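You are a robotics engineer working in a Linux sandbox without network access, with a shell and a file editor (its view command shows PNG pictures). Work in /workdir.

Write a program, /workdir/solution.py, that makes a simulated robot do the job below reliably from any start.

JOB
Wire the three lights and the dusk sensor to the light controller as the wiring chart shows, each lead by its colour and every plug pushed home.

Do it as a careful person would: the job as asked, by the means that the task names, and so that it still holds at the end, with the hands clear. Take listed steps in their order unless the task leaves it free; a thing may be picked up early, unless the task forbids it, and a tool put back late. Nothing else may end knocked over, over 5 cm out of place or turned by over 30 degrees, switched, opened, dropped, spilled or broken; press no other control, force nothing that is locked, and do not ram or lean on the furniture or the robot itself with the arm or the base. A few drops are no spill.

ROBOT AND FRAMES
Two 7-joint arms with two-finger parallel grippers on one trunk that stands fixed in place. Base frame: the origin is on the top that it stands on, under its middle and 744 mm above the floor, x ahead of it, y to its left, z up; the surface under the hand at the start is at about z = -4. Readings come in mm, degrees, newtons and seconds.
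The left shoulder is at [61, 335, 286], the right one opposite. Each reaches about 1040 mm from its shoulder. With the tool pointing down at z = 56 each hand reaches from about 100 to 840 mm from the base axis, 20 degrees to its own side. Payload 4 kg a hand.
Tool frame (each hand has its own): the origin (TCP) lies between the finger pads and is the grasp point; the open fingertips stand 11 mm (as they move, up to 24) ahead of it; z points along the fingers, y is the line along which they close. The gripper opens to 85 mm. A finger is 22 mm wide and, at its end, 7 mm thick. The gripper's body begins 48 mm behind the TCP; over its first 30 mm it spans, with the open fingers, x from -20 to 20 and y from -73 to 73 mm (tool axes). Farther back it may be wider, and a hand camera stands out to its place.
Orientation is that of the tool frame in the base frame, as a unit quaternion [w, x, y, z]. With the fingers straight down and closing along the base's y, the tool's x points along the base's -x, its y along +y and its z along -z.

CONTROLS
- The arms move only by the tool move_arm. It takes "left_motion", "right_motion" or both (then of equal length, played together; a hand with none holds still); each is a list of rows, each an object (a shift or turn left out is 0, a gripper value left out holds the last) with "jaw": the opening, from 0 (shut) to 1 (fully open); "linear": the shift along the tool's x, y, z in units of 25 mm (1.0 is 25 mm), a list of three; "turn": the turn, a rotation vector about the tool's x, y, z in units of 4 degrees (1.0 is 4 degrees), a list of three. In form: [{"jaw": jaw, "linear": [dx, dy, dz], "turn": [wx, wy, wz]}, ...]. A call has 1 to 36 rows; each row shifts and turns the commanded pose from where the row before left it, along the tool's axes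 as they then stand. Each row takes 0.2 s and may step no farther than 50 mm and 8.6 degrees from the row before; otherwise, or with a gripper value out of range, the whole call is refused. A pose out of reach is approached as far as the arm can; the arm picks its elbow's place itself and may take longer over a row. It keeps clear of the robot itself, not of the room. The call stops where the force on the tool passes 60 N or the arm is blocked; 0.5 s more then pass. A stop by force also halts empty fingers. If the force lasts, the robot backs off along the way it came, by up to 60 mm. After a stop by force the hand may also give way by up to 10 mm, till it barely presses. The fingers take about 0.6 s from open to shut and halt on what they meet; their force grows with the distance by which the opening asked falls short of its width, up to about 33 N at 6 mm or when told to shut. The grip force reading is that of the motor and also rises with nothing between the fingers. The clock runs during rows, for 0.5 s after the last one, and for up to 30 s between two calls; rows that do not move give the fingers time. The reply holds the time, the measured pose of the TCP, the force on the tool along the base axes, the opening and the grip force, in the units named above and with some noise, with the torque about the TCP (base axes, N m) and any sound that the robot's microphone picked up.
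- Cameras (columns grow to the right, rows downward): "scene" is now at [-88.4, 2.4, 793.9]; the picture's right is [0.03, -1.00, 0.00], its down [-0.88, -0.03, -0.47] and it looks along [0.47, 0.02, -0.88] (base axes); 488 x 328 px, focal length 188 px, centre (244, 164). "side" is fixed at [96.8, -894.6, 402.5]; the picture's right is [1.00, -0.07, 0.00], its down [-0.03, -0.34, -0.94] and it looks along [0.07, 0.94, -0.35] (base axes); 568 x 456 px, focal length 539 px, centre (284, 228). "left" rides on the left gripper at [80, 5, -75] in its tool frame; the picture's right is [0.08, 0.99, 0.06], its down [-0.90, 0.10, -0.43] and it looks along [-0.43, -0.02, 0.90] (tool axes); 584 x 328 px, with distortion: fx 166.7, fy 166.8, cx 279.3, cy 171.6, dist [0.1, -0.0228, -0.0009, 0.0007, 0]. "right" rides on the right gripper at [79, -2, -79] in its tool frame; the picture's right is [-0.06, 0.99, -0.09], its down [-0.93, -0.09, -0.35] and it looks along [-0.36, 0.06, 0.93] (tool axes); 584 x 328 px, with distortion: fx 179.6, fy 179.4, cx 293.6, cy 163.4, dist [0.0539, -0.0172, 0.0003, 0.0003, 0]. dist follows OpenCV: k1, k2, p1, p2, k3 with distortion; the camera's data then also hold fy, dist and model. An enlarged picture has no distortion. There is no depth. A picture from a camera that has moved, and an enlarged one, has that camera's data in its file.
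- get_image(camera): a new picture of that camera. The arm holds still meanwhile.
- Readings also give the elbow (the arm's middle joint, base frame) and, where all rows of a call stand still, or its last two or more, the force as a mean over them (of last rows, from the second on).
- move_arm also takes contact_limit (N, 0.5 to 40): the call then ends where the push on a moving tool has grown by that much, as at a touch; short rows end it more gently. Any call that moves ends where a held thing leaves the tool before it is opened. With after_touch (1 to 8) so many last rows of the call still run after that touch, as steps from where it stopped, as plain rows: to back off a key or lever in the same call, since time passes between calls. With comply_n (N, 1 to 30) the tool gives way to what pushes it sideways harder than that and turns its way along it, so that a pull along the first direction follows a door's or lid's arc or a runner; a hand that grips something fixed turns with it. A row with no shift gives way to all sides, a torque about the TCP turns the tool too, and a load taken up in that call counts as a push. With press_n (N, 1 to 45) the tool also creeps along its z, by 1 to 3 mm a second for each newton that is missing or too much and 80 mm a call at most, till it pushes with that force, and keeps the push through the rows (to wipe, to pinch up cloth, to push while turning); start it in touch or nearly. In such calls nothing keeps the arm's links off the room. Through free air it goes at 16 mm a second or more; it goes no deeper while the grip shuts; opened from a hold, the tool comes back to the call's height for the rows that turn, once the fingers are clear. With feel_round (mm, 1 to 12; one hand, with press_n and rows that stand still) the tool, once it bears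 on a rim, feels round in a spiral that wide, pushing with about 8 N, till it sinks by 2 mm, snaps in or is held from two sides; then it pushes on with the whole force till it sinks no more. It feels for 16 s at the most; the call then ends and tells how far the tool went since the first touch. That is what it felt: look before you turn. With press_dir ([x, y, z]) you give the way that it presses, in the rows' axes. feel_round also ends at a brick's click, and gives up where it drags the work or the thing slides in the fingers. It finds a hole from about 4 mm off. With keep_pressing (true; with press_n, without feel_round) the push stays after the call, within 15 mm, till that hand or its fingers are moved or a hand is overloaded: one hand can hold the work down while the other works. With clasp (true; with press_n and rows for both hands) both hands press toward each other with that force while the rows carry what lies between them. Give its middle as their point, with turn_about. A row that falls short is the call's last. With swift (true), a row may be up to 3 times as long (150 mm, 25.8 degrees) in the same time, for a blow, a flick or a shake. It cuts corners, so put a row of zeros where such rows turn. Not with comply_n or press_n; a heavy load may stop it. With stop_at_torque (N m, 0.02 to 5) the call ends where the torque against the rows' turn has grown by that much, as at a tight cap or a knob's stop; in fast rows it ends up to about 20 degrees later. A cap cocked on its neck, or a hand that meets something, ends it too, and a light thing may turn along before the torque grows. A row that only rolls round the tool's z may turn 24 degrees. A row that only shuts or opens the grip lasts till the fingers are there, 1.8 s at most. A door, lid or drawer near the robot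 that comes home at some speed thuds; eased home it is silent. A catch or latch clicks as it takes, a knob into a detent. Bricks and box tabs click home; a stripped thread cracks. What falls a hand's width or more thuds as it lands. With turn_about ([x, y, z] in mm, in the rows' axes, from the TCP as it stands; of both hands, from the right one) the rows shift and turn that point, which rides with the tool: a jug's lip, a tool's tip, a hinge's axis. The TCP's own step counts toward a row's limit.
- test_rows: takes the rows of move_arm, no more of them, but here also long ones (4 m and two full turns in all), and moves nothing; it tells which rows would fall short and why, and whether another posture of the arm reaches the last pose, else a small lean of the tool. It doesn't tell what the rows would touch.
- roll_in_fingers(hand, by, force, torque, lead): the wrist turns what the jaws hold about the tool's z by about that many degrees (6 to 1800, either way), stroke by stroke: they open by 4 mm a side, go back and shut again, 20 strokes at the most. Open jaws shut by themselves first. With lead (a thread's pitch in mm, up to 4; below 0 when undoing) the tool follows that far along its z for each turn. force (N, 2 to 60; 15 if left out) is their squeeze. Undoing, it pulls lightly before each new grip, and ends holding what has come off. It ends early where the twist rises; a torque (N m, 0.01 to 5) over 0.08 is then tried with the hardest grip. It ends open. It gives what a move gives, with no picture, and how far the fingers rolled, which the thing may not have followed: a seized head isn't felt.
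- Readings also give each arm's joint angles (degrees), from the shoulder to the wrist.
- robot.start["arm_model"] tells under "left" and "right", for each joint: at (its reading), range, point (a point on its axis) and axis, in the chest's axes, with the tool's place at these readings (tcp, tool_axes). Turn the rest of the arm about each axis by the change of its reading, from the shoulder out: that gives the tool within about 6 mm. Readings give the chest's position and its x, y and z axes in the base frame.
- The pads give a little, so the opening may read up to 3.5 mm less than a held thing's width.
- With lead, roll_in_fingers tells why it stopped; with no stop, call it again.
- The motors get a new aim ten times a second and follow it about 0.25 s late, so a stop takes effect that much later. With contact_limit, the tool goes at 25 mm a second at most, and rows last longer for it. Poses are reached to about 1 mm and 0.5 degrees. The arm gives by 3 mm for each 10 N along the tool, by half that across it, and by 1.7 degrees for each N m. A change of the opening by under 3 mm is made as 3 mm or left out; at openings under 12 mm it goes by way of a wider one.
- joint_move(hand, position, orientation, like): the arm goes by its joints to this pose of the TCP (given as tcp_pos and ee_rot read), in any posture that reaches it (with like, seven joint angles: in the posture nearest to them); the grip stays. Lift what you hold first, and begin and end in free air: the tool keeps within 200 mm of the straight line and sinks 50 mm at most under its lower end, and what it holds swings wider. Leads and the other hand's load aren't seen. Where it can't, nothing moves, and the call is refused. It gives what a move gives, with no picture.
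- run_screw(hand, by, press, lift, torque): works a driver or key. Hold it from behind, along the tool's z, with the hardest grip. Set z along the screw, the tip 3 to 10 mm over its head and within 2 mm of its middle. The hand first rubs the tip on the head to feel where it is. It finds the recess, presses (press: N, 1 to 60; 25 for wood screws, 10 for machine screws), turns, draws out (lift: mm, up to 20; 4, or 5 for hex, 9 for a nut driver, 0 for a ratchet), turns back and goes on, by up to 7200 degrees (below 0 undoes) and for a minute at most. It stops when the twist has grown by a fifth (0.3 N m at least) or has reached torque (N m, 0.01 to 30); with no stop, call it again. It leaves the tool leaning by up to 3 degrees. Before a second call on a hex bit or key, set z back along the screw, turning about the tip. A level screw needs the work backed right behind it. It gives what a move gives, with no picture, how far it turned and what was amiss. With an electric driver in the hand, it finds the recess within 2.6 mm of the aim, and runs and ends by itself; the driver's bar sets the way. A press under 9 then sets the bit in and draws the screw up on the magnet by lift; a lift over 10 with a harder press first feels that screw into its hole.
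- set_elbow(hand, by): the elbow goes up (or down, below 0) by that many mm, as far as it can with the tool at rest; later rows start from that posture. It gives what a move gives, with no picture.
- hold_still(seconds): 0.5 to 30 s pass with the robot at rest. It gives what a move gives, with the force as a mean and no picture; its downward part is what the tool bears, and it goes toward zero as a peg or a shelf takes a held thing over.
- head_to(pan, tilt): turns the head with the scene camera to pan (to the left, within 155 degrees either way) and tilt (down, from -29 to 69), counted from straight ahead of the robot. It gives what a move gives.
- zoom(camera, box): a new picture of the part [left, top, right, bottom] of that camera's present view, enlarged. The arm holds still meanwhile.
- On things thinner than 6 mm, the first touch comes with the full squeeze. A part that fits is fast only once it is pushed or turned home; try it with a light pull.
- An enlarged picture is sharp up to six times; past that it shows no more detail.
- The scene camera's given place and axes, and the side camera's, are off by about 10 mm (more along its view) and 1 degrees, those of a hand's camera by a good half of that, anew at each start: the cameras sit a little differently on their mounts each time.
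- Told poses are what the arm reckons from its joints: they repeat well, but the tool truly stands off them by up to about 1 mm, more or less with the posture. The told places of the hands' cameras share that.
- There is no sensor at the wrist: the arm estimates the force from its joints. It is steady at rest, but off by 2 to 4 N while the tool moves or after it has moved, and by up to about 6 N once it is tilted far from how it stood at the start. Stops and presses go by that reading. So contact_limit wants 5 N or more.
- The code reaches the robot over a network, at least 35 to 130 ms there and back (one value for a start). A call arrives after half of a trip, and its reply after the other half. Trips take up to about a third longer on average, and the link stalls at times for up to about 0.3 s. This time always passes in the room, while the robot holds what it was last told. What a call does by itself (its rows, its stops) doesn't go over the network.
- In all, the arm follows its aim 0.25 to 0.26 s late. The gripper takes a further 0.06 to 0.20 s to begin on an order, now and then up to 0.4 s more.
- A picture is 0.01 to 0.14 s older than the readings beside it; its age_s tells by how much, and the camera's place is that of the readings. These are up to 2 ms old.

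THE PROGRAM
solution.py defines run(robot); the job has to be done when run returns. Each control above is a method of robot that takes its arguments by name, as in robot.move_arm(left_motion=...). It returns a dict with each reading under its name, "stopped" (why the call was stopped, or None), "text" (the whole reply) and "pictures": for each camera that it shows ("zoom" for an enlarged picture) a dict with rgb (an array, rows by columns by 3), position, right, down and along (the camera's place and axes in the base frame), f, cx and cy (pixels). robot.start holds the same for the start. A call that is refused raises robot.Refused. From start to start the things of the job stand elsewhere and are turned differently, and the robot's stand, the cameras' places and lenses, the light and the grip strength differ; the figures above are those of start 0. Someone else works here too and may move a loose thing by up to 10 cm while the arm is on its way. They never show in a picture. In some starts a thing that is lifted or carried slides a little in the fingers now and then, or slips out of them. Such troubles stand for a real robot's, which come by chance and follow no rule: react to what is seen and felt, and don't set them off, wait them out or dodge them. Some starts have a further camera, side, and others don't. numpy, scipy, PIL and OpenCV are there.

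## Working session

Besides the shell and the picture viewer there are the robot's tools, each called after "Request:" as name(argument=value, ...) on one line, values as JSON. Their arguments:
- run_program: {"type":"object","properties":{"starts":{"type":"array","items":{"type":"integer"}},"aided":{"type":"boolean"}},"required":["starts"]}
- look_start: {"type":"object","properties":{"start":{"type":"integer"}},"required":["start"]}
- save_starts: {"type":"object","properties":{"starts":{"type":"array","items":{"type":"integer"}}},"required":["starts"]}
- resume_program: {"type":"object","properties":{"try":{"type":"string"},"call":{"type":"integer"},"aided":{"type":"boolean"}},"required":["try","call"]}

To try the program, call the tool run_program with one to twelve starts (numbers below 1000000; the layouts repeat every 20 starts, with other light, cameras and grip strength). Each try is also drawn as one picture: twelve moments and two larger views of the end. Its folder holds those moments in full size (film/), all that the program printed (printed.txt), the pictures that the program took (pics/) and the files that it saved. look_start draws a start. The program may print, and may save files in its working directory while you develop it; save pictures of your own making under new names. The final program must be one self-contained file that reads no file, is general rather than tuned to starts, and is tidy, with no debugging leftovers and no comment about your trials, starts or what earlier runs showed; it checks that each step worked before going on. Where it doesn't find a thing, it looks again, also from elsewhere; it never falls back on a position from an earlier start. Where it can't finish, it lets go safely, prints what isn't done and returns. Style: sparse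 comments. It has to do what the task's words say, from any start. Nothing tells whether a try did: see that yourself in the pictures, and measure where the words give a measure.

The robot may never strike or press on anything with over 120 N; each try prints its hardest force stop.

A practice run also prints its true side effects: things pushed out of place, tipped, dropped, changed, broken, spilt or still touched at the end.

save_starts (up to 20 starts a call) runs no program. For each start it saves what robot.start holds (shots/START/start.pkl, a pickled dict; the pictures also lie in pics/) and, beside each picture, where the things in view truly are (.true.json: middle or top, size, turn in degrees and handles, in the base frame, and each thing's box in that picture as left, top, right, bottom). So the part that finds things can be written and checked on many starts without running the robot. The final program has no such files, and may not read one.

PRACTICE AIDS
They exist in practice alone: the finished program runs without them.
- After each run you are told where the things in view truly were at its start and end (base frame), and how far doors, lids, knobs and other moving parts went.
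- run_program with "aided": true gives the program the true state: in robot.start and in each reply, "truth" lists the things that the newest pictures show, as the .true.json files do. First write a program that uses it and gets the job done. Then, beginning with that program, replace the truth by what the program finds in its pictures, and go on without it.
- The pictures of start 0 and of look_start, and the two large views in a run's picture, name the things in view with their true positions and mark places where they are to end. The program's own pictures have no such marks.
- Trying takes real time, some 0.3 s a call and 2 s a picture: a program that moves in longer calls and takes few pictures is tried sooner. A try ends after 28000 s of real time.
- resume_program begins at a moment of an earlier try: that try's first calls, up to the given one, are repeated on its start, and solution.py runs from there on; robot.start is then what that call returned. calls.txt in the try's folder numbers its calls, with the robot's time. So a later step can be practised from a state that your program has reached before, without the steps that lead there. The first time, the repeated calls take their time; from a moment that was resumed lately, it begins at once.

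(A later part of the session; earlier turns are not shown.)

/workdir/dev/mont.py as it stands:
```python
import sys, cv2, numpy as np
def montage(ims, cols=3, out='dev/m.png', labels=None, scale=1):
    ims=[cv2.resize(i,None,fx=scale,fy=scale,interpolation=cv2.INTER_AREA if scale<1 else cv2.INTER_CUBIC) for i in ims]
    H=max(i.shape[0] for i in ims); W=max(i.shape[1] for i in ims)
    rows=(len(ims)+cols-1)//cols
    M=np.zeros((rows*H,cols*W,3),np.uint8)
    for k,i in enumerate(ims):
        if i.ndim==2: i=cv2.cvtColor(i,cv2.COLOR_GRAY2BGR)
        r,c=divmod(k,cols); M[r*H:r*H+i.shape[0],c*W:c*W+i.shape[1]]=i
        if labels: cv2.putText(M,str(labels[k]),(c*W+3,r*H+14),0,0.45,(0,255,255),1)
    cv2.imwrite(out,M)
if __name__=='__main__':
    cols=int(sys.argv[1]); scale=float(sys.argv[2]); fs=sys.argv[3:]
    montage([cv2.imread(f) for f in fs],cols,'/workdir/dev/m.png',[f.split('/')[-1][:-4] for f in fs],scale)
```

```bash
cd /workdir && ls runs | tail -8 && cat dev/log.sh && bash dev/log.sh 012_start203 170 | head -150
```

```text
011_start213
011_start214
011_start215
011_start217
011_start218
012_start202
012_start203
012_start220
#!/bin/bash
# compact view of a try's log
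grep -v -e ' words ' -e 'None \[.stops so far: [0-9]*.\]' -e ' sight ' -e ' strips ' -e '^chart' -e "{'A'" -e '   push ' -e '> move_arm stopped' -e '   hover .*score 0.[89]' -e '   held .*score 0.[89]' -e '   grip ' -e ' try .* draw [lr]' -e 'heard: snap' -e ' ends ' -e ' bench ' -e ' plug -$' -e '   seat .*score 0.[6-9]' /workdir/runs/$1/log.txt | cut -c1-${2:-170}
[60 87s] table -2.26 [-2.0, -3.0, -3.0, -3.0, -3.0, -3.0, -3.0, -3.0]
[78 92s] try red A plug r t25 l0 r0 c21 n11 h88
red is in A
[128 146s] try blue B plug l t25 l8 r-8 c63 n11 h90
[140 170s]   ease left off [-0.6 -0.3  0.3] 0.21 F [-0.3 -0.5 -1.5] q [ 59.6  38.8 -28.6 113.6  74.   38.1  77.8] plan [ 78.   34.9  -2.  114.6  58.2  23.6  89.4]
blue is in B
[177 201s] try white SPOT plug l t25 l0 r0 c56 n11 h86
[188 223s]   ease left off [0.4 0.3 0.4] 0.4 F [-0.6 -0.4 -1.3] q [ 55.1  54.1 -37.2  84.4  63.9  37.3 121.6] plan [ 66.   49.1 -16.1  84.7  38.5  27.2 137.9]
white is in SPOT
[228 256s] try yellow SENSOR plug l t25 l0 r-30 c76 n12 h79
[243 284s]   ease left off [-0.3  0.2 -0.4] 0.4 F [-0.7  0.8 -0.4] q [ 50.6  56.1 -44.4  94.1  97.   43.6  34.8] plan [ 66.   47.9 -16.2  94.7  83.1  23.9  35.1]
[277 322s]   ease left off [12.4  1.   1.5] 1.29 F [ 9.1 -1.3 -2.4] q [ 71.5  54.6 -10.3  85.2  81.5  29.7  22.8] plan None
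the left hand is held back
[305 342s] try yellow C plug l t25 l0 r0 c19 n11 h87
yellow is in C
[352 394s] try blue POST plug r t25 l0 r30 c84 n15 h82
[368 423s]   ease right off [ 0.  -0.1  0.5] 0.15 F [-2.  -0.8  0.9] q [100.3  48.7  44.7 104.2  88.9 -35.   46.3] plan [ 86.   42.9  21.2 103.6  99.1 -19.3  44.2]
[371 428s]   ease right off [ 0.2 -0.2 -0.1] 0.31 F [-1.7 -0.7  1.9] q [ 89.5  43.1  21.8 106.2  74.   -9.   44.8] plan [ 70.   42.3  -7.4 105.2 103.5   9.1  24.6]
joint_move was refused: it found no way there; nothing moved
[399 454s] try white D plug r t25 l0 r-15 c37 n13 h86
[411 479s]   ease right off [ 0.4  0.4 -0.2] 0.2 F [0.1 1.1 2.2] q [ 60.   36.2 -31.9 123.7  77.4  42.9  63.1] plan [ 78.   31.9  -7.1 124.5  68.2  29.5  70.1]
white is in D
[448 509s] try yellow SENSOR plug l t14 l0 r-30 c99 n9 h79
[460 533s]   ease left off [0.6 1.  0.4] 0.19 F [-0.9 -0.8 -0.6] q [69.7 47.6 -4.7 87.7 32.4 18.7 74.4] plan [ 62.   49.2 -18.3  87.4  54.6  24.2  57.4]
[494 572s]   ease left off [11.5  1.1  1.8] 0.74 F [10.6 -2.9 -2.5] q [66.7 53.1 -8.  84.6 58.3 16.8 49.1] plan None
the left hand is held back
[519 589s] try red STEP plug r t25 l0 r0 c30 n11 h88
something lies over the red plug
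[546 612s] try blue POST plug r t25 l0 r15 c49 n11 h87
something lies over the blue plug
[573 637s] try red STEP plug r t25 l0 r0 c49 n11 h88
something lies over the red plug
[600 661s] draw yellow SENSOR at 62.43 False [-188.  -237.4    3. ] turn -90 far 170 worth 102.98 free 59.33 plug to [-102.4 -153.5    5. ] l t0 l6 r-0 c45 n9 h53
[610 681s]   cord grip 1.3 [-0.3  0.6 -0.4] 1.66
[636 704s] try yellow SENSOR plug l t14 l0 r-30 c123 n8 h78
[645 726s]   ease left off [0.2 0.8 0.6] 0.4 F [-0.6 -0.2 -0.9] q [ 73.1  51.5  -2.4  72.8   8.   40.2 133.3] plan [ 86.   52.8  22.8  72.9 -21.8  42.5 153.2]
[649 732s]   ease left off [0.6 0.2 0.5] 0.29 F [-1.1  0.1 -1.9] q [ 82.8  49.3  20.5  88.2 -33.   14.2 128.4] plan [ 90.   51.7  33.3  88.8 -58.8  19.7 148.7]
[682 773s]   ease left off [11.3  1.3  1.5] 0.81 F [10.5 -1.1 -1.1] q [ 85.1  54.3  25.2  85.6 -46.7  13.8 139.1] plan None
the left hand is held back
[707 791s] draw blue POST at 10.53 False [-126.4  291.     3. ] turn 30 far 240 worth 105.06 free 9.53 plug to [-123.4   61.5    3.2] r t0 l0 r0 c39 n11 h51
[717 812s]   cord grip 1.9 [0.8 0.6 1.1] 0.56
[745 839s] try blue POST plug r t25 l-8 r23 c84 n11 h89
[755 859s]   ease right off [0.4 0.2 0.2] 0.31 F [-0.9 -0.8  2.7] q [ 55.4  42.9 -41.5 114.2  75.2  52.   57. ] plan [ 70.   36.7 -19.2 115.1  65.2  38.2  63.2]
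blue is in POST
[796 898s] draw red STEP at 37.16 False [-201.9  242.8    3. ] turn 60 far 240 worth 116.71 free 33.1 plug to [-115.3   58.2    3.8] r t0F l-0 r0 c57 n11 h51
[806 918s]   cord grip 2.9 [0.2 1.  1.1] 0.46
[834 945s] try red STEP plug r t25 l-8 r8 c94 n9 h91
[842 963s]   ease right off [-1.4  1.2  1.2] 0.43 F [-2.1  0.2  0.9] q [ 40.   41.9 -50.2 129.7  93.1  49.7  66.3] plan [ 58.   32.9 -23.3 130.4  91.2  31.4  64.8]
[844 967s]   ease right off [ 3.1 -3.3 -2.9] 0.91 F [ 3.5 -5.7 -3.6] q [ 60.7  35.8 -26.2 122.2  76.2  37.9  66.8] plan [ 62.   35.2 -25.2 122.5  76.6  37.2  66.2]
the right hand was stopped: stopped in row 2 (right hand): the force on the tool changed by as much as was asked; the commanded pose now lies on the row's line, as far al
[868 984s] try red STEP draw -
[868 984s] draw yellow SENSOR at 46.62 False [-150.8 -228.     3. ] turn -30 far 320 worth 171.98 free 48.14 plug to [-101.    41.3    3.7] l t0 l0 r0 c36 n12 h51
[878 1004s]   cord grip 2.9 [0.7 0.2 0.3] 0.46
[885 1020s]   ease left off [ 1.  -0.8 -0.4] 0.12 F [-1.2 -0.3  0. ] q [ 67.   31.8   7.2 122.6  -8.7  26.2  24.8] plan [ 50.   33.  -16.1 122.3  19.4  27.1  -3.3]
[908 1036s] try yellow SENSOR plug r t14F l-0 r45 c142 n23 h277
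[925 1073s]   ease right off [ 0.1  0.7 -0.4] 0.33 F [ 0.9 -0.1 -0.4] q [ 73.3  -7.1  27.7 135.9  13.2  37.2 -48.1] plan [ 42.   -5.8  -0.4 135.4   6.6  36.2 -40. ]
[929 1082s]   ease right off [ 0.5  0.1 -0. ] 0.46 F [-0.1  0.   1.2] q [ 38.1 -20.6  16.3 134.8   8.   51.4 -13.2] plan [  6.  -19.2  -4.3 134.5  -4.8  50.9   5.8]
[932 1088s]   ease right off [ 0.1  1.  -0.2] 0.31 F [ 0.9 -0.2  0.4] q [  5.4 -22.9  11.6 130.5  -0.2  58.9  23.3] plan [-18.  -21.9  -1.7 130.1  -9.   60.   37.7]
[935 1095s]   ease right off [ 0.2  0.1 -0.8] 0.18 F [-1.3 -0.4  2.9] q [-17.3   0.   20.3 135.8 -28.4  52.   66.8] plan [-42.    0.5  -4.6 135.  -28.2  52.1  66.5]
[936 1096s]   hop off right [-42.    0.5  -4.6 135.  -28.2  52.1  66.5] [-17.2  -0.1  20.3 135.8 -28.3  52.   66.7] [ 0.2  0.2 -0.5]
[937 1099s]   ease right off [-0.1  0.3 -0.2] 0.21 F [-0.9 -0.8  2.6] q [-24.8  14.6  22.9 136.  -40.7  53.9  85.1] plan [-54.   15.  -12.1 134.8 -33.6  48.   74.8]
[951 1132s]   > move_arm None ['the right tool went since the first touch: [0.4, -6.0, -0.9]', 'stops so far: 3']
[957 1154s]   > move_arm None ['the right tool went since the first touch: [0.1, -1.3, 5.6]', 'stops so far: 3']
[966 1167s]   > move_arm None ['right hand out of reach, approached as far as the arm can: row 6 (row 6: joint 4 at its end (1 is at the shoulder); short by 13.0 mm and 0
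[967 1168s]   > move_arm None ['heard: thud', 'stops so far: 3']
the yellow plug does not go into SENSOR
the red cord cannot be followed
the red cord cannot be followed
the red cord cannot be followed
the red cord cannot be followed
the red cord cannot be followed
[1003 1200s] draw yellow SENSOR at 187.63 False [ -98.  -209.1    3. ] turn -60 far 320 worth 116.17 free 16.43 plug to [-104.5  -73.     3. ] l t0 l-6 r0 c46 n12 h53
[1013 1221s]   cord grip 1.3 [-0.8  0.4  0.1] 1.76
[1020 1237s]   ease left off [ 0.5  0.5 -0. ] 0.16 F [-1.1 -0.5  0.2] q [ 81.3  30.8   9.3 125.4   0.5  27.7 -35.2] plan [ 62.   32.2 -16.7 124.7  27.1  30.8 -62.3]
the lead slipped out of the fingers
the red cord cannot be followed
the red cord cannot be followed
the red cord cannot be followed
the red cord cannot be followed
[1057 1273s] try yellow SENSOR plug l t25F l-0 r-30 c117 n12 h79
[1072 1302s]   ease left off [ 0.1 -0.2 -0.3] 0.24 F [-0.9  1.2 -1.1] q [  90.3   43.9   24.4  104.7   93.8   -9.3 -154.5] plan [  70.    42.5   -6.1  103.8   84.8    9.5
[1089 1337s]   > move_arm None ['the left tool went since the first touch: [3.9, 4.7, 8.9]', 'stops so far: 3']
the yellow plug does not go into SENSOR
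the red cord cannot be followed
the red cord cannot be followed
the red cord cannot be followed
the red cord cannot be followed
[1172 1442s] draw yellow SENSOR at 0.0 True [-104.6  -81.2    8.5] turn -90 far 60 worth 161.96 free 19.96 plug to [-94.3 -22.1   8.5] r t0 l0 r0 c40 n7 h52
[1188 1472s]   > joint_move None ['heard: thud, thud', 'stops so far: 5']
the red cord cannot be followed
the left hand finds no place to look from
the right hand finds no place to look from
no hand can look there
the red cord cannot be followed
the red cord cannot be followed
the red cord cannot be followed
the red cord cannot be followed
[1222 1494s] draw yellow SENSOR at 28.37 False [-109.6  207.     3. ] turn 30 far 60 worth 179.95 free 20.47 plug to [-108.   174.5    3. ] r t0 l0 r0 c24 n7 h51
the yellow cord is not where it was
the red cord cannot be followed
the left hand finds no place to look from
the right hand finds no place to look from
no hand can look there
the red cord cannot be followed
the red cord cannot be followed
the red cord cannot be followed
the red cord cannot be followed
[1263 1530s] draw yellow SENSOR at 13.71 False [-101.  216.    3.] turn 30 far 60 worth 176.9 free 27.69 plug to [-111.6  170.8    3. ] r t0 l0 r0 c26 n7 h51
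the yellow cord is not where it was
the red cord cannot be followed
the left hand finds no place to look from
the right hand finds no place to look from
no hand can look there
the red cord cannot be followed
the red cord cannot be followed
the red cord cannot be followed
the red cord cannot be followed
[1304 1565s] draw yellow SENSOR at 13.5 False [-100.7  219.     3. ] turn 30 far 110 worth 171.59 free 29.06 plug to [-119.9  124.4    3. ] r t0 l0 r0 c25 n8 h51
the yellow cord is not where it was
the red cord cannot be followed
the left hand finds no place to look from
the right hand finds no place to look from
no hand can look there
the red cord cannot be followed
the red cord cannot be followed
the red cord cannot be followed
the red cord cannot be followed
[1345 1602s] draw yellow SENSOR at 0.0 False [-91.3 225.7   3. ] turn 30 far 60 worth 176.44 free 38.2 plug to [-106.9  167.7    3. ] r t0 l0 r0 c27 n7 h51
the yellow cord is not where it was
the red cord cannot be followed
the left hand finds no place to look from
the right hand finds no place to look from
no hand can look there
the red cord cannot be followed
the red cord cannot be followed
the red cord cannot be followed
the red cord cannot be followed
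[1386 1638s] draw yellow SENSOR at 28.84 False [-110.3  207.     3. ] turn 30 far 60 worth 169.27 free 20.06 plug to [-108.4  174.9    3. ] r t0 l0 r0 c24 n7 h51
the yellow cord is not where it was
the red cord cannot be followed
the left hand finds no place to look from
the right hand finds no place to look from
no hand can look there
the red cord cannot be followed
the red cord cannot be followed
the red cord cannot be followed
the red cord cannot be followed
[1427 1673s] draw yellow SENSOR at 0.0 False [-94.  228.7   3. ] turn 30 far 170 worth 180.59 free 36.4 plug to [-119.4   60.6    3. ] r t0 l0 r0 c25 n9 h51
the yellow cord is not where it was
the red cord cannot be followed
```

```bash
cd /workdir && ls runs/012_start220 | head -60; python3 dev/mont.py 3 0.5 runs/012_start220/*map.jpg; cat dev/t7.py dev/t6.py dev/lib.py
```

```text
calls.txt
d0008_001_chart.jpg
d0011_002_front.jpg
d0012_003_front.jpg
d0013_004_front.jpg
d0015_005_front.jpg
d0017_006_front.jpg
d0019_007_front.jpg
d0021_008_front.jpg
d0023_009_front.jpg
d0027_010_front.jpg
d0029_011_front.jpg
d0031_012_front.jpg
d0033_013_front.jpg
d0035_014_front.jpg
d0047_015_site.pkl
d0065_016_views.pkl
d0069_017_views.pkl
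d0070_018_map.jpg
d0074_019_hover.jpg
d0074_020_hover.pkl
d0089_021_held.jpg
d0089_022_held.pkl
d0111_023_views.pkl
d0116_024_views.pkl
d0117_025_map.jpg
d0122_026_hover.jpg
d0122_027_hover.pkl
d0151_028_views.pkl
d0157_029_views.pkl
d0158_030_map.jpg
d0162_031_cord.jpg
d0191_032_views.pkl
d0197_033_views.pkl
d0202_034_views.pkl
d0206_035_map.jpg
d0209_036_hover.jpg
d0209_037_hover.pkl
d0226_038_held.jpg
d0226_039_held.pkl
d0250_040_views.pkl
d0256_041_views.pkl
d0257_042_map.jpg
d0261_043_hover.jpg
d0261_044_hover.pkl
d0288_045_views.pkl
d0288_046_map.jpg
d0291_047_hover.jpg
d0291_048_hover.pkl
d0306_049_held.jpg
d0306_050_held.pkl
d0328_051_views.pkl
d0328_052_map.jpg
d0331_053_hover.jpg
d0331_054_hover.pkl
d0343_055_held.jpg
d0343_056_held.pkl
d0366_057_views.pkl
d0366_058_map.jpg
d0369_059_hover.jpg
__name__='x'
exec(open('/workdir/dev/t6.py').read())
def setup(f):
    rig,site,views,tr=restore(glob.glob(f)[0]); b=site.bench; site.chart=CH
    T=[t for t in tr if 'plug' in t['name']]; rig.table=b.origin[2]=np.median([t['centre'][2]-t['size'][0]/2 for t in T]); site.furnish()
    job=Job(site)
    m=TableMap(b,40,430,630); m.add(views,rig.space(*HANDS),16.3)
    return rig,site,job,m,{e.socket:e for c in COLOURS for e in job.ends_of(c,m)}
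def why(job,e,n=3):
    P=job.planner; rig=job.rig; cnt=[0]
    oe,oc=P.easiest,P.crossing
    def ea(poses,grip,pen,whim):
        mv=oe(poses,grip,pen,whim); cnt[0]+=1
        if cnt[0]<=n:
            print(desc(mv))
            for a in rig.arms.values():
                sp=rig.space(a.other); o=[]
                for p in mv.poses:
                    q=a.kin.postures(*p,4,7); r=a.link_clearance(q,hand_balls(*p,30),sp) if len(q) else np.array([])
                    o.append(f'{(r>4).sum()}/{len(q)}')
                k=next((k for k in range(1,len(mv.poses)+1) if a.thread(mv.poses[:k])[1] is None),None)
                print('  ',a.hand,' '.join(o),'breaks',k, a.thread(mv.poses[:k-1])[1][-1] if k and k>1 else '')
        return mv
    def cr(*a):
        k=oc(*a)
        if not k: print('x',end='')
        return k
    P.easiest,P.crossing=ea,cr; print('==',e.colour,e.socket,e.plug.middle,heading(e.plug.pin).round(),job.site.sockets[e.socket].origin); P.plugging(e,0); P.easiest,P.crossing=oe,oc; print(cnt)
if sys.argv[0].endswith('t7.py'):
    rig,site,job,m,E=setup('runs/010_start200/*site.pkl')
    k=rig.arms['left'].kin; print(k.limits.T,k.points,k.signs, [a.q for a in rig.arms.values()])
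    for s in ('A','STEP','SENSOR'): why(job,E[s],2)
exec(open('/workdir/dev/lib.py').read())
CH={'red':('A','STEP'),'blue':('B','POST'),'yellow':('C','SENSOR'),'white':('D','SPOT')}
dbg=lambda *a:0
def desc(m):
    if not m: return '-'
    R=m.grip[1]; roll=compose(m.poses[-1],inverse(m.grip))[1]
    return f"{m.arm.hand[0]} t{np.degrees(np.arcsin(R[0,2])):.0f}{'F' if R[1,1]<0 else ''} r{np.degrees(np.arcsin(roll[2,1])):.0f} c{m.cost:.0f}"
desc=dbg_move
if __name__=='__main__':
  for f in sorted(glob.glob(sys.argv[1])):
    rig,site,views,tr=restore(f); b=site.bench; site.chart=CH
    T=[t for t in tr if 'plug' in t['name']]; rig.table=b.origin[2]=np.median([t['centre'][2]-t['size'][0]/2 for t in T]); site.furnish()
    job=Job(site); t0=time.time()
    m=TableMap(b,40,430,630); m.add(views,rig.space(*HANDS),16.3)
    ends=[e for c in COLOURS for e in job.ends_of(c,m)]
    out=[]
    for e in ends:
        mv=e.plug and not e.wrapped and job.planner.plugging(e,0)
        out.append(f"{e.socket}:{desc(mv) if e.plug else '?'}{' W%d'%e.wrapped if e.wrapped else ''}")
        if not mv: d=job.planner.drawing(e,m,0); out[-1]+=f'({"P" if d.plug else "C"} {desc(d)[:12]})' if d else ' NODRAW'
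    print(f.split('/')[-2],' | '.join(out),round(time.time()-t0), job.planner.touching(m).poses[1][0])
import glob, json, pickle, sys, os, time
sys.path.insert(0,'/workdir/dev')
for _f in sorted(glob.glob('/workdir/src/*.py'))+['/workdir/dev/dbg.py']: exec(compile(open(_f).read(),_f,'exec'))
from mont import montage
IMS=[]
def dbg_image(name,image):
    image=np.clip(np.asarray(image,float),0,255).astype('u1'); IMS.append((name,np.ascontiguousarray(image[...,::-1]) if image.ndim==3 else image))
def flush(cols=4,scale=1):
    montage([i for _,i in IMS],cols,'/workdir/dev/m.png',[n for n,_ in IMS],scale); IMS.clear()
def load(f,cam='scene'):
    f=f.replace('.png','').replace('.json','')
    c=json.load(open(f+'.json')); c['rgb']=cv2.imread(f+'.png')[:,:,::-1].copy(); return View.of(cam,c)
def unpack(f):
    def back(t):
        if isinstance(t,list): return [back(x) for x in t]
        if isinstance(t,dict):
            d={k:back(x) for k,x in t.items() if k!='_cls'}
            if 'rgb' in d: d['rgb']=d['rgb'].astype('f4')
            return globals()[t['_cls']](**d) if '_cls' in t else d
        return t
    return back(pickle.load(open(f,'rb')))
def start(i): return pickle.load(open(f'/workdir/shots/{i}/start.pkl','rb'))
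def truth(i):
    T={}
    for f in glob.glob(f'/workdir/shots/{i}/pics/*.true.json'):
        for t in json.load(open(f))['things']: T[(t['name'],tuple(t['centre']))]=t
    return list(T.values())
class Fake:
    Refused=RuntimeError
    def __init__(s,st): s.start=st
def restore(f):
    bench,sockets,errors,views,state,st,tr=unpack(f)
    rig=Rig(Fake(st)); rig.state=state; rig.errors=errors
    site=Site(rig); site.bench=bench; site.sockets=sockets; site.surveyed=True; site.furnish()
    for a in rig.arms.values(): a.aim=a.pose
    return rig,site,views,tr
```

View /workdir/dev/m.png

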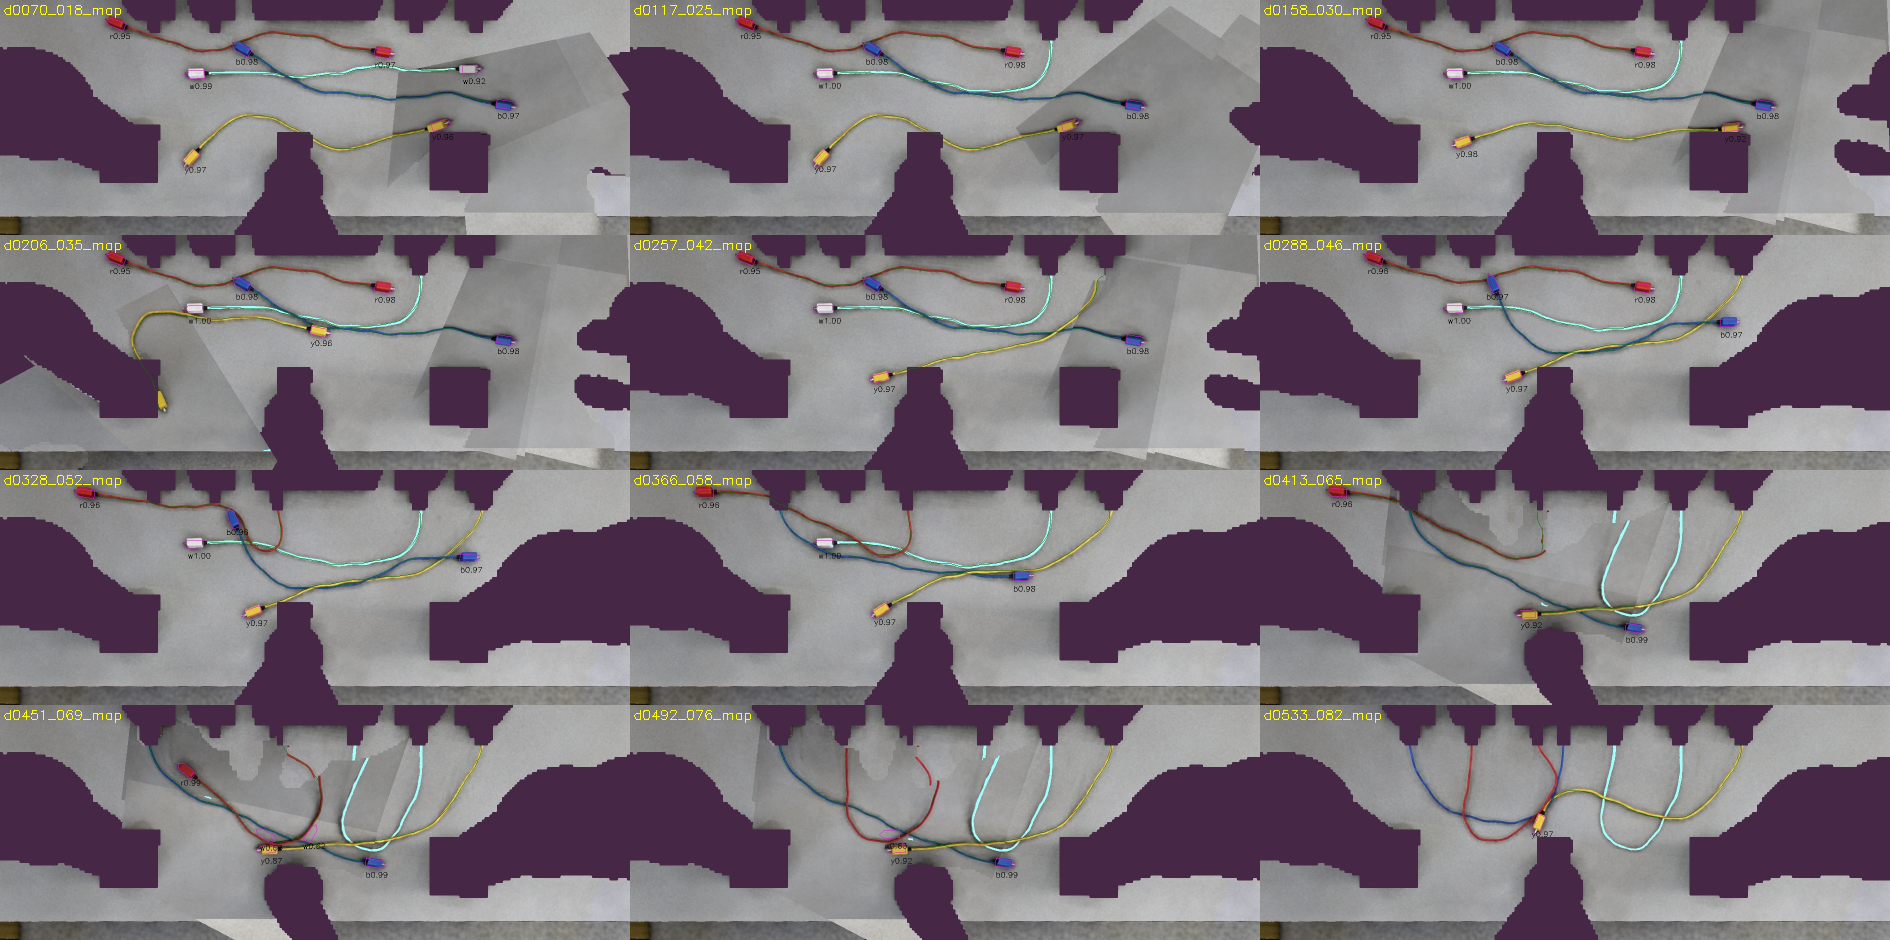

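```bash
cd /workdir && grep -n -e ' push ' -e 'snap' -e ' is in ' -e ' held ' -e ' try ' runs/012_start203/log.txt | cut -c1-150 | sed -n 1,110p
```

```text
36:[78 92s] try red A plug r t25 l0 r0 c21 n11 h88
39:[96 126s]   held red score 0.93 fill 1.0 w 15.89 [-0.6  0.1 -0.8] [ 0.  -0.3 -0. ] true (array([-1. ,  0.3,  0.9]), 16.0)
40:[98 128s]   push 0.26 short 9.89 F [-0.2 -0.8  0.5]
41:[99 128s]   push 2.99 short 8.58 F [-3.   0.   0.2]
42:[100 129s]   push 6.9 short 7.56 F [-6.8 -1.6  1.2]
43:[101 130s]   push 10.92 short 6.49 F [-10.7  -3.3   2.1]
44:[102 131s]   push 16.29 short 6.39 F [-16.   -4.5   3.5]
45:[103 132s]   push 20.23 short 4.38 F [-19.9  -5.2   4. ]
46:[104 133s]   push 23.9 short 3.67 F [-23.5  -6.2   5.2]
47:[105 134s]   push 30.75 short 3.47 F [-30.2  -8.5   6.9]
48:[106 135s]   push 35.98 short 3.28 F [-35.3 -10.4   8.5]
49:[107 136s]   > move_arm None ['heard: snap']
50:[107 136s]   push 36.42 short -0.15 F [-35.8  -9.7   8.6]
51:red is in A
53:[128 146s] try blue B plug l t25 l8 r-8 c63 n11 h90
57:[147 182s]   held blue score 0.9 fill 1.0 w 15.91 [-0.6  0.1 -0.4] [-0.1 -0.6  0.1] true (array([-0.4,  0.7,  0.3]), 16.0)
58:[149 184s]   push 0.39 short 9.88 F [-0.6  2.8  1.2]
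59:[150 185s]   push 3.25 short 8.28 F [-3.4  1.9  2.5]
60:[151 186s]   push 7.19 short 6.88 F [-7.4  2.6  3.7]
61:[152 187s]   push 11.14 short 5.87 F [-11.4   3.1   5.4]
62:[153 188s]   push 17.61 short 4.96 F [-17.9   3.2   6.5]
63:[154 189s]   push 22.13 short 4.86 F [-22.5   4.1   8.9]
64:[155 190s]   push 25.6 short 3.45 F [-25.9   3.1   9.1]
65:[156 191s]   > move_arm None ['heard: snap']
66:[156 191s]   push 26.45 short 0.24 F [-26.8   3.7   9.5]
67:blue is in B
69:[177 201s] try white SPOT plug l t25 l0 r0 c56 n11 h86
73:[196 234s]   held white score 0.84 fill 0.53 w 15.84 [-0.5  0.  -0.9] [ 0.2  1.  -0.1] true (array([ 0.2, -0.1,  0.5]), 16.0)
75:[198 237s]   push -1.81 short 9.26 F [1.8 0.2 0. ]
76:[199 238s]   push 2.62 short 8.72 F [-2.6 -0.3  2.1]
77:[200 239s]   push 6.69 short 8.52 F [-6.8  1.2  3. ]
78:[201 240s]   push 10.3 short 7.01 F [-10.5   2.3   4.2]
79:[202 241s]   push 14.39 short 6.91 F [-14.7   3.6   6.6]
80:[203 242s]   push 17.05 short 5.6 F [-17.4   4.1   6.7]
81:[204 242s]   push 21.87 short 5.5 F [-22.4   6.3   8.2]
82:[205 243s]   push 24.02 short 4.69 F [-24.6   6.8   8.4]
83:[206 244s]   push 24.59 short 1.89 F [-25.1   5.9   8.2]
84:[207 245s]   > move_arm None ['heard: snap']
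85:[207 245s]   push 28.32 short 0.1 F [-28.9   6.7   8.9]
86:white is in SPOT
88:[228 256s] try yellow SENSOR plug l t25 l0 r-30 c76 n12 h79
92:[247 289s]   held yellow score 0.9 fill 1.0 w 15.9 [-0.2  0.2 -0.8] [-0.1 -0.8  0.3] true (array([0.3, 0.7, 1. ]), 16.0)
93:[249 291s]   push 0.84 short 9.98 F [-0.8 -0.6 -0.9]
94:[250 292s]   push 4.2 short 9.45 F [-4.2 -0.2  0.3]
95:[251 293s]   push 7.45 short 9.35 F [-7.6  1.7  1.4]
96:[252 294s]   push 11.54 short 9.25 F [-11.8   3.1   2.5]
97:[253 295s]   push 14.57 short 9.15 F [-14.9   3.9   3. ]
98:[255 296s]   held yellow score 0.87 fill 1.0 w 15.92 [ 0.   0.1 -0.3] [0.1 0.4 0.2] true (array([0.2, 0.2, 0.7]), 16.0)
99:[258 304s]   > move_arm stopped in row 3 (left hand): it sank and bears again, or is held from two sides; the commanded pose is now the measured on
100:[258 304s]   push -0.36 short 3.89 F [ 0.4 -0.5 -0.1]
101:[259 305s]   push 2.75 short 3.78 F [-2.8  0.5  0.4]
102:[260 306s]   push 5.94 short 3.68 F [-6.2  3.2  1.6]
103:[261 306s]   push 9.93 short 3.58 F [-10.3   4.6   2.5]
104:[262 307s]   push 12.66 short 3.47 F [-13.1   5.4   3.1]
105:[263 308s]   push 15.76 short 3.37 F [-16.3   6.7   5. ]
106:[264 309s]   push 18.76 short 3.26 F [-19.5   9.2   6.2]
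107:[265 310s]   push 22.83 short 3.06 F [-23.7  10.8   7. ]
108:[266 311s]   push 25.56 short 2.96 F [-26.5  11.6   7.5]
109:[267 312s]   push 28.05 short 2.16 F [-29.   11.6   8.2]
110:[268 313s]   push 31.64 short 2.06 F [-32.8  14.3   9.5]
111:[269 314s]   push 34.4 short 1.85 F [-35.6  14.8  10.1]
112:[270 315s]   push 37.54 short 1.65 F [-38.8  15.5  10.7]
114:[271 316s]   push -0.1 short 1.45 F [ 0.2 -1.3 -0.7]
116:[272 317s]   push 3.04 short 1.45 F [-3.  -0.6 -0.3]
118:[273 318s]   push 6.83 short 1.34 F [-6.9  0.7  0.5]
121:[276 321s]   held yellow score 0.88 fill 1.0 w 15.91 [ 0.1 -0.   0. ] [0.1 0.8 0.2] true (array([0.5, 0.1, 0.2]), 16.0)
134:the left hand is held back
138:[305 342s] try yellow C plug l t25 l0 r0 c19 n11 h87
156:[322 375s]   held yellow score 0.88 fill 1.0 w 15.89 [-0.3  0.2 -0.8] [ 0.1 -1.8  0.3] true (array([-0.8,  0.1,  0.8]), 16.0)
159:[324 378s]   push 0.46 short 10.17 F [-0.5  0.5  2.3]
161:[325 378s]   push 3.48 short 8.86 F [-3.6  1.5  5.6]
163:[326 379s]   push 8.01 short 7.66 F [-8.2  2.3  6.6]
165:[327 380s]   push 12.25 short 6.55 F [-12.4   1.6   6.3]
167:[328 381s]   push 17.86 short 5.65 F [-18.1   2.6   8.1]
169:[329 382s]   push 20.78 short 4.37 F [-21.1   3.5   8.2]
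171:[330 383s]   push 21.37 short 1.75 F [-21.7   3.6   8.3]
172:[331 384s]   > move_arm None ['heard: snap', 'stops so far: 1']
173:[331 384s]   push 25.83 short 0.56 F [-26.2   4.   10. ]
175:yellow is in C
181:[352 394s] try blue POST plug r t25 l0 r30 c84 n15 h82
218:[399 454s] try white D plug r t25 l0 r-15 c37 n13 h86
240:[419 492s]   held white score 0.87 fill 0.57 w 15.88 [ 0.6  0.2 -1.8] [ 0.1 -2.4 -0. ] true (array([-1.3,  0.4,  0.4]), 16.0)
243:[421 494s]   push -0.0 short 10.38 F [-0.1  1.4 -0.2]
245:[422 495s]   push 5.9 short 8.96 F [-6.   1.1  1.3]
247:[423 496s]   push 9.19 short 7.67 F [-9.3  1.1  1.9]
249:[424 497s]   push 16.58 short 7.37 F [-16.6  -0.4   3.8]
251:[425 498s]   push 21.96 short 6.45 F [-21.9  -1.6   4.9]
253:[426 498s]   push 25.38 short 4.25 F [-25.4  -0.7   4. ]
254:[427 500s]   > move_arm None ['heard: snap', 'stops so far: 1']
255:[427 500s]   push 25.83 short 1.25 F [-25.9   0.    4.5]
257:white is in D
263:[448 509s] try yellow SENSOR plug l t14 l0 r-30 c99 n9 h79
281:[464 538s]   held yellow score 0.87 fill 1.0 w 15.89 [ 0.3  0.2 -0.4] [ 0.1 -0.5  0.3] true (array([0.1, 0.3, 0.7]), 16.0)
284:[466 540s]   push 1.36 short 10.17 F [-1.3 -0.9 -0.1]
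286:[467 541s]   push 4.71 short 10.06 F [-4.8  1.   0.7]
288:[468 542s]   push 7.62 short 9.96 F [-7.9  3.5  2. ]
290:[469 543s]   push 10.56 short 9.96 F [-10.9   4.1   2.5]
292:[470 544s]   push 14.65 short 9.75 F [-15.1   5.5   3.5]
294:[472 546s]   held yellow score 0.88 fill 1.0 w 15.84 [-0.3  0.1  0.1] [0.  1.3 0.4] true (array([-0.8,  0. ,  0.6]), 16.0)
297:[475 554s]   > move_arm stopped in row 3 (left hand): it sank and bears again, or is held from two sides; the commanded pose is now the measured o
298:[475 554s]   push 1.88 short 6.73 F [-1.8 -1.2 -1.5]
300:[476 555s]   push 4.72 short 6.63 F [-4.7 -0.4 -0.4]
302:[477 556s]   push 7.46 short 6.52 F [-7.5  0.3  0.2]
304:[478 557s]   push 11.92 short 6.41 F [-12.1   1.9   1. ]
306:[479 558s]   push 15.16 short 6.31 F [-15.5   4.    2.1]
308:[480 559s]   push 17.88 short 6.21 F [-18.3   5.    2.5]
310:[481 560s]   push 20.91 short 5.68 F [-21.4   5.8   3.1]
312:[482 560s]   push 23.33 short 3.99 F [-23.9   6.7   3.6]
314:[483 561s]   push 26.27 short 3.99 F [-27.    8.8   4.7]
316:[484 562s]   push 29.93 short 3.79 F [-30.8  10.5   5.2]
```

```bash
cd /workdir && python3 dev/mont.py 3 0.5 $(ls runs/012_start203/*map.jpg | sed -n '1p;4p;7p;9p;13p;16p;18p;19p;20p;21p;22p;23p')
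```

```text
(no output)
```

View /workdir/dev/m.png

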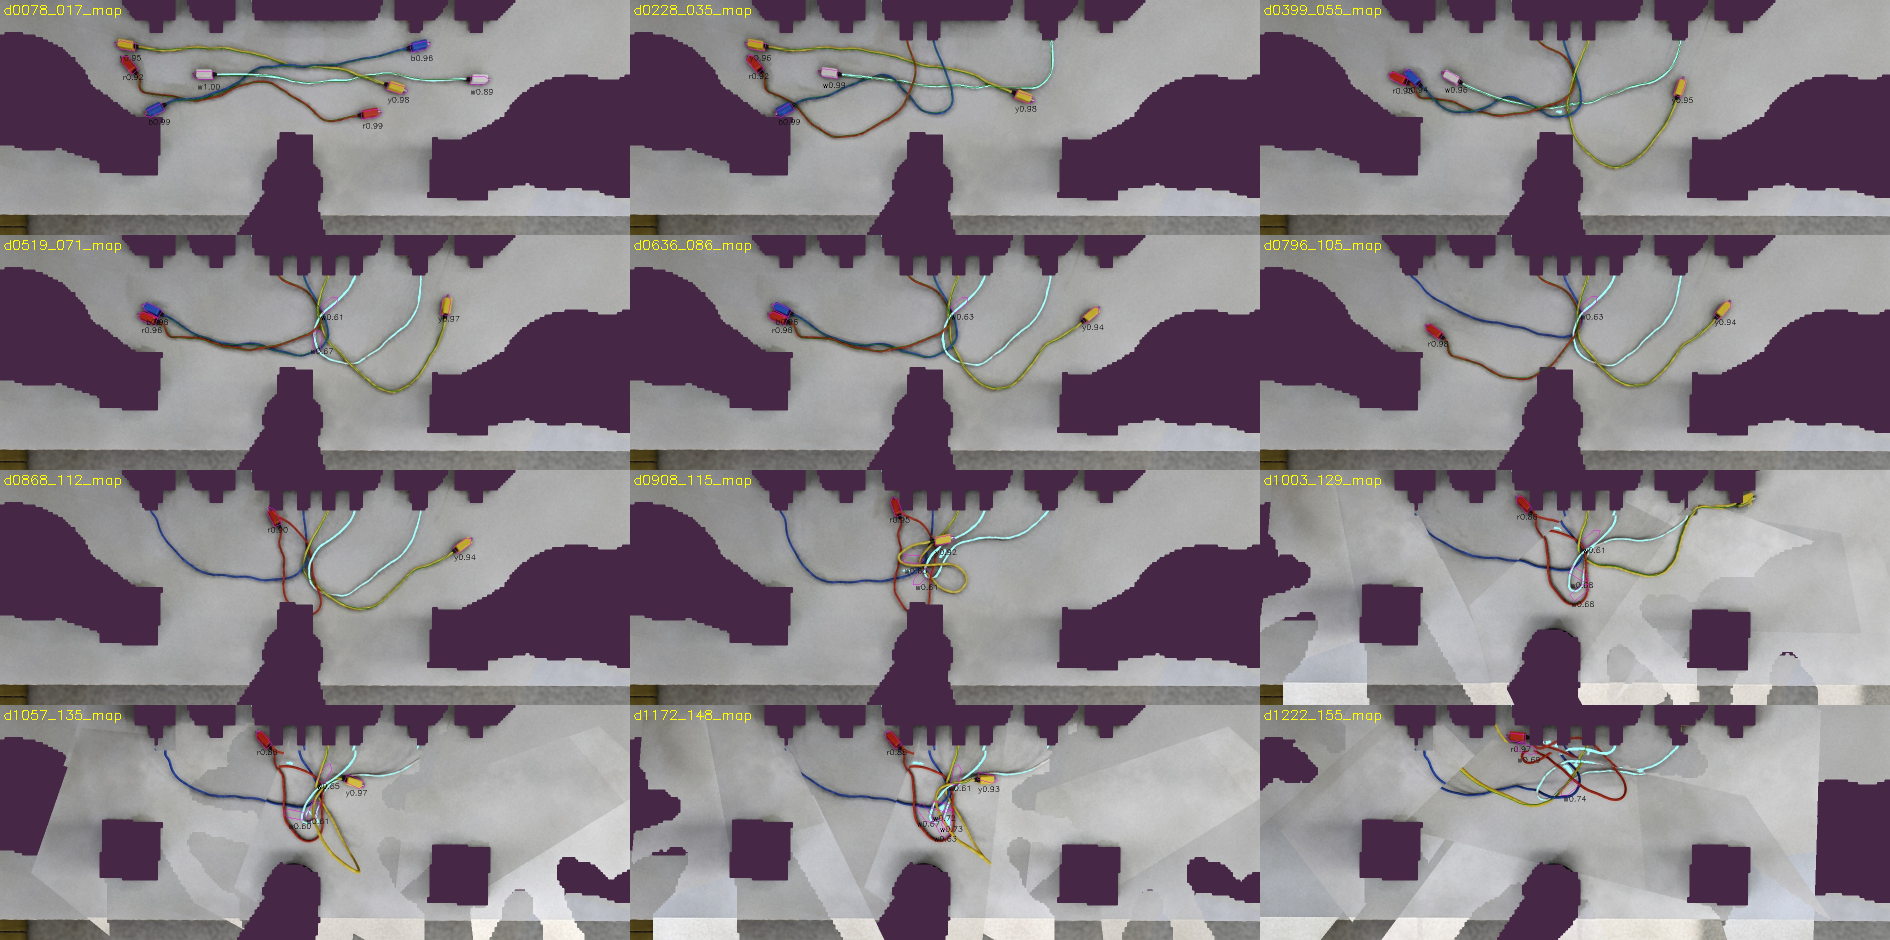

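```bash
cd /workdir && python3 dev/mont.py 4 0.6 $(ls runs/012_start203/*held.jpg | sed -n '1p;2p;3p;4p;8p;9p;12p;16p') $(ls runs/012_start202/*held.jpg | sed -n '1,4p')
```

```text
(no output)
```

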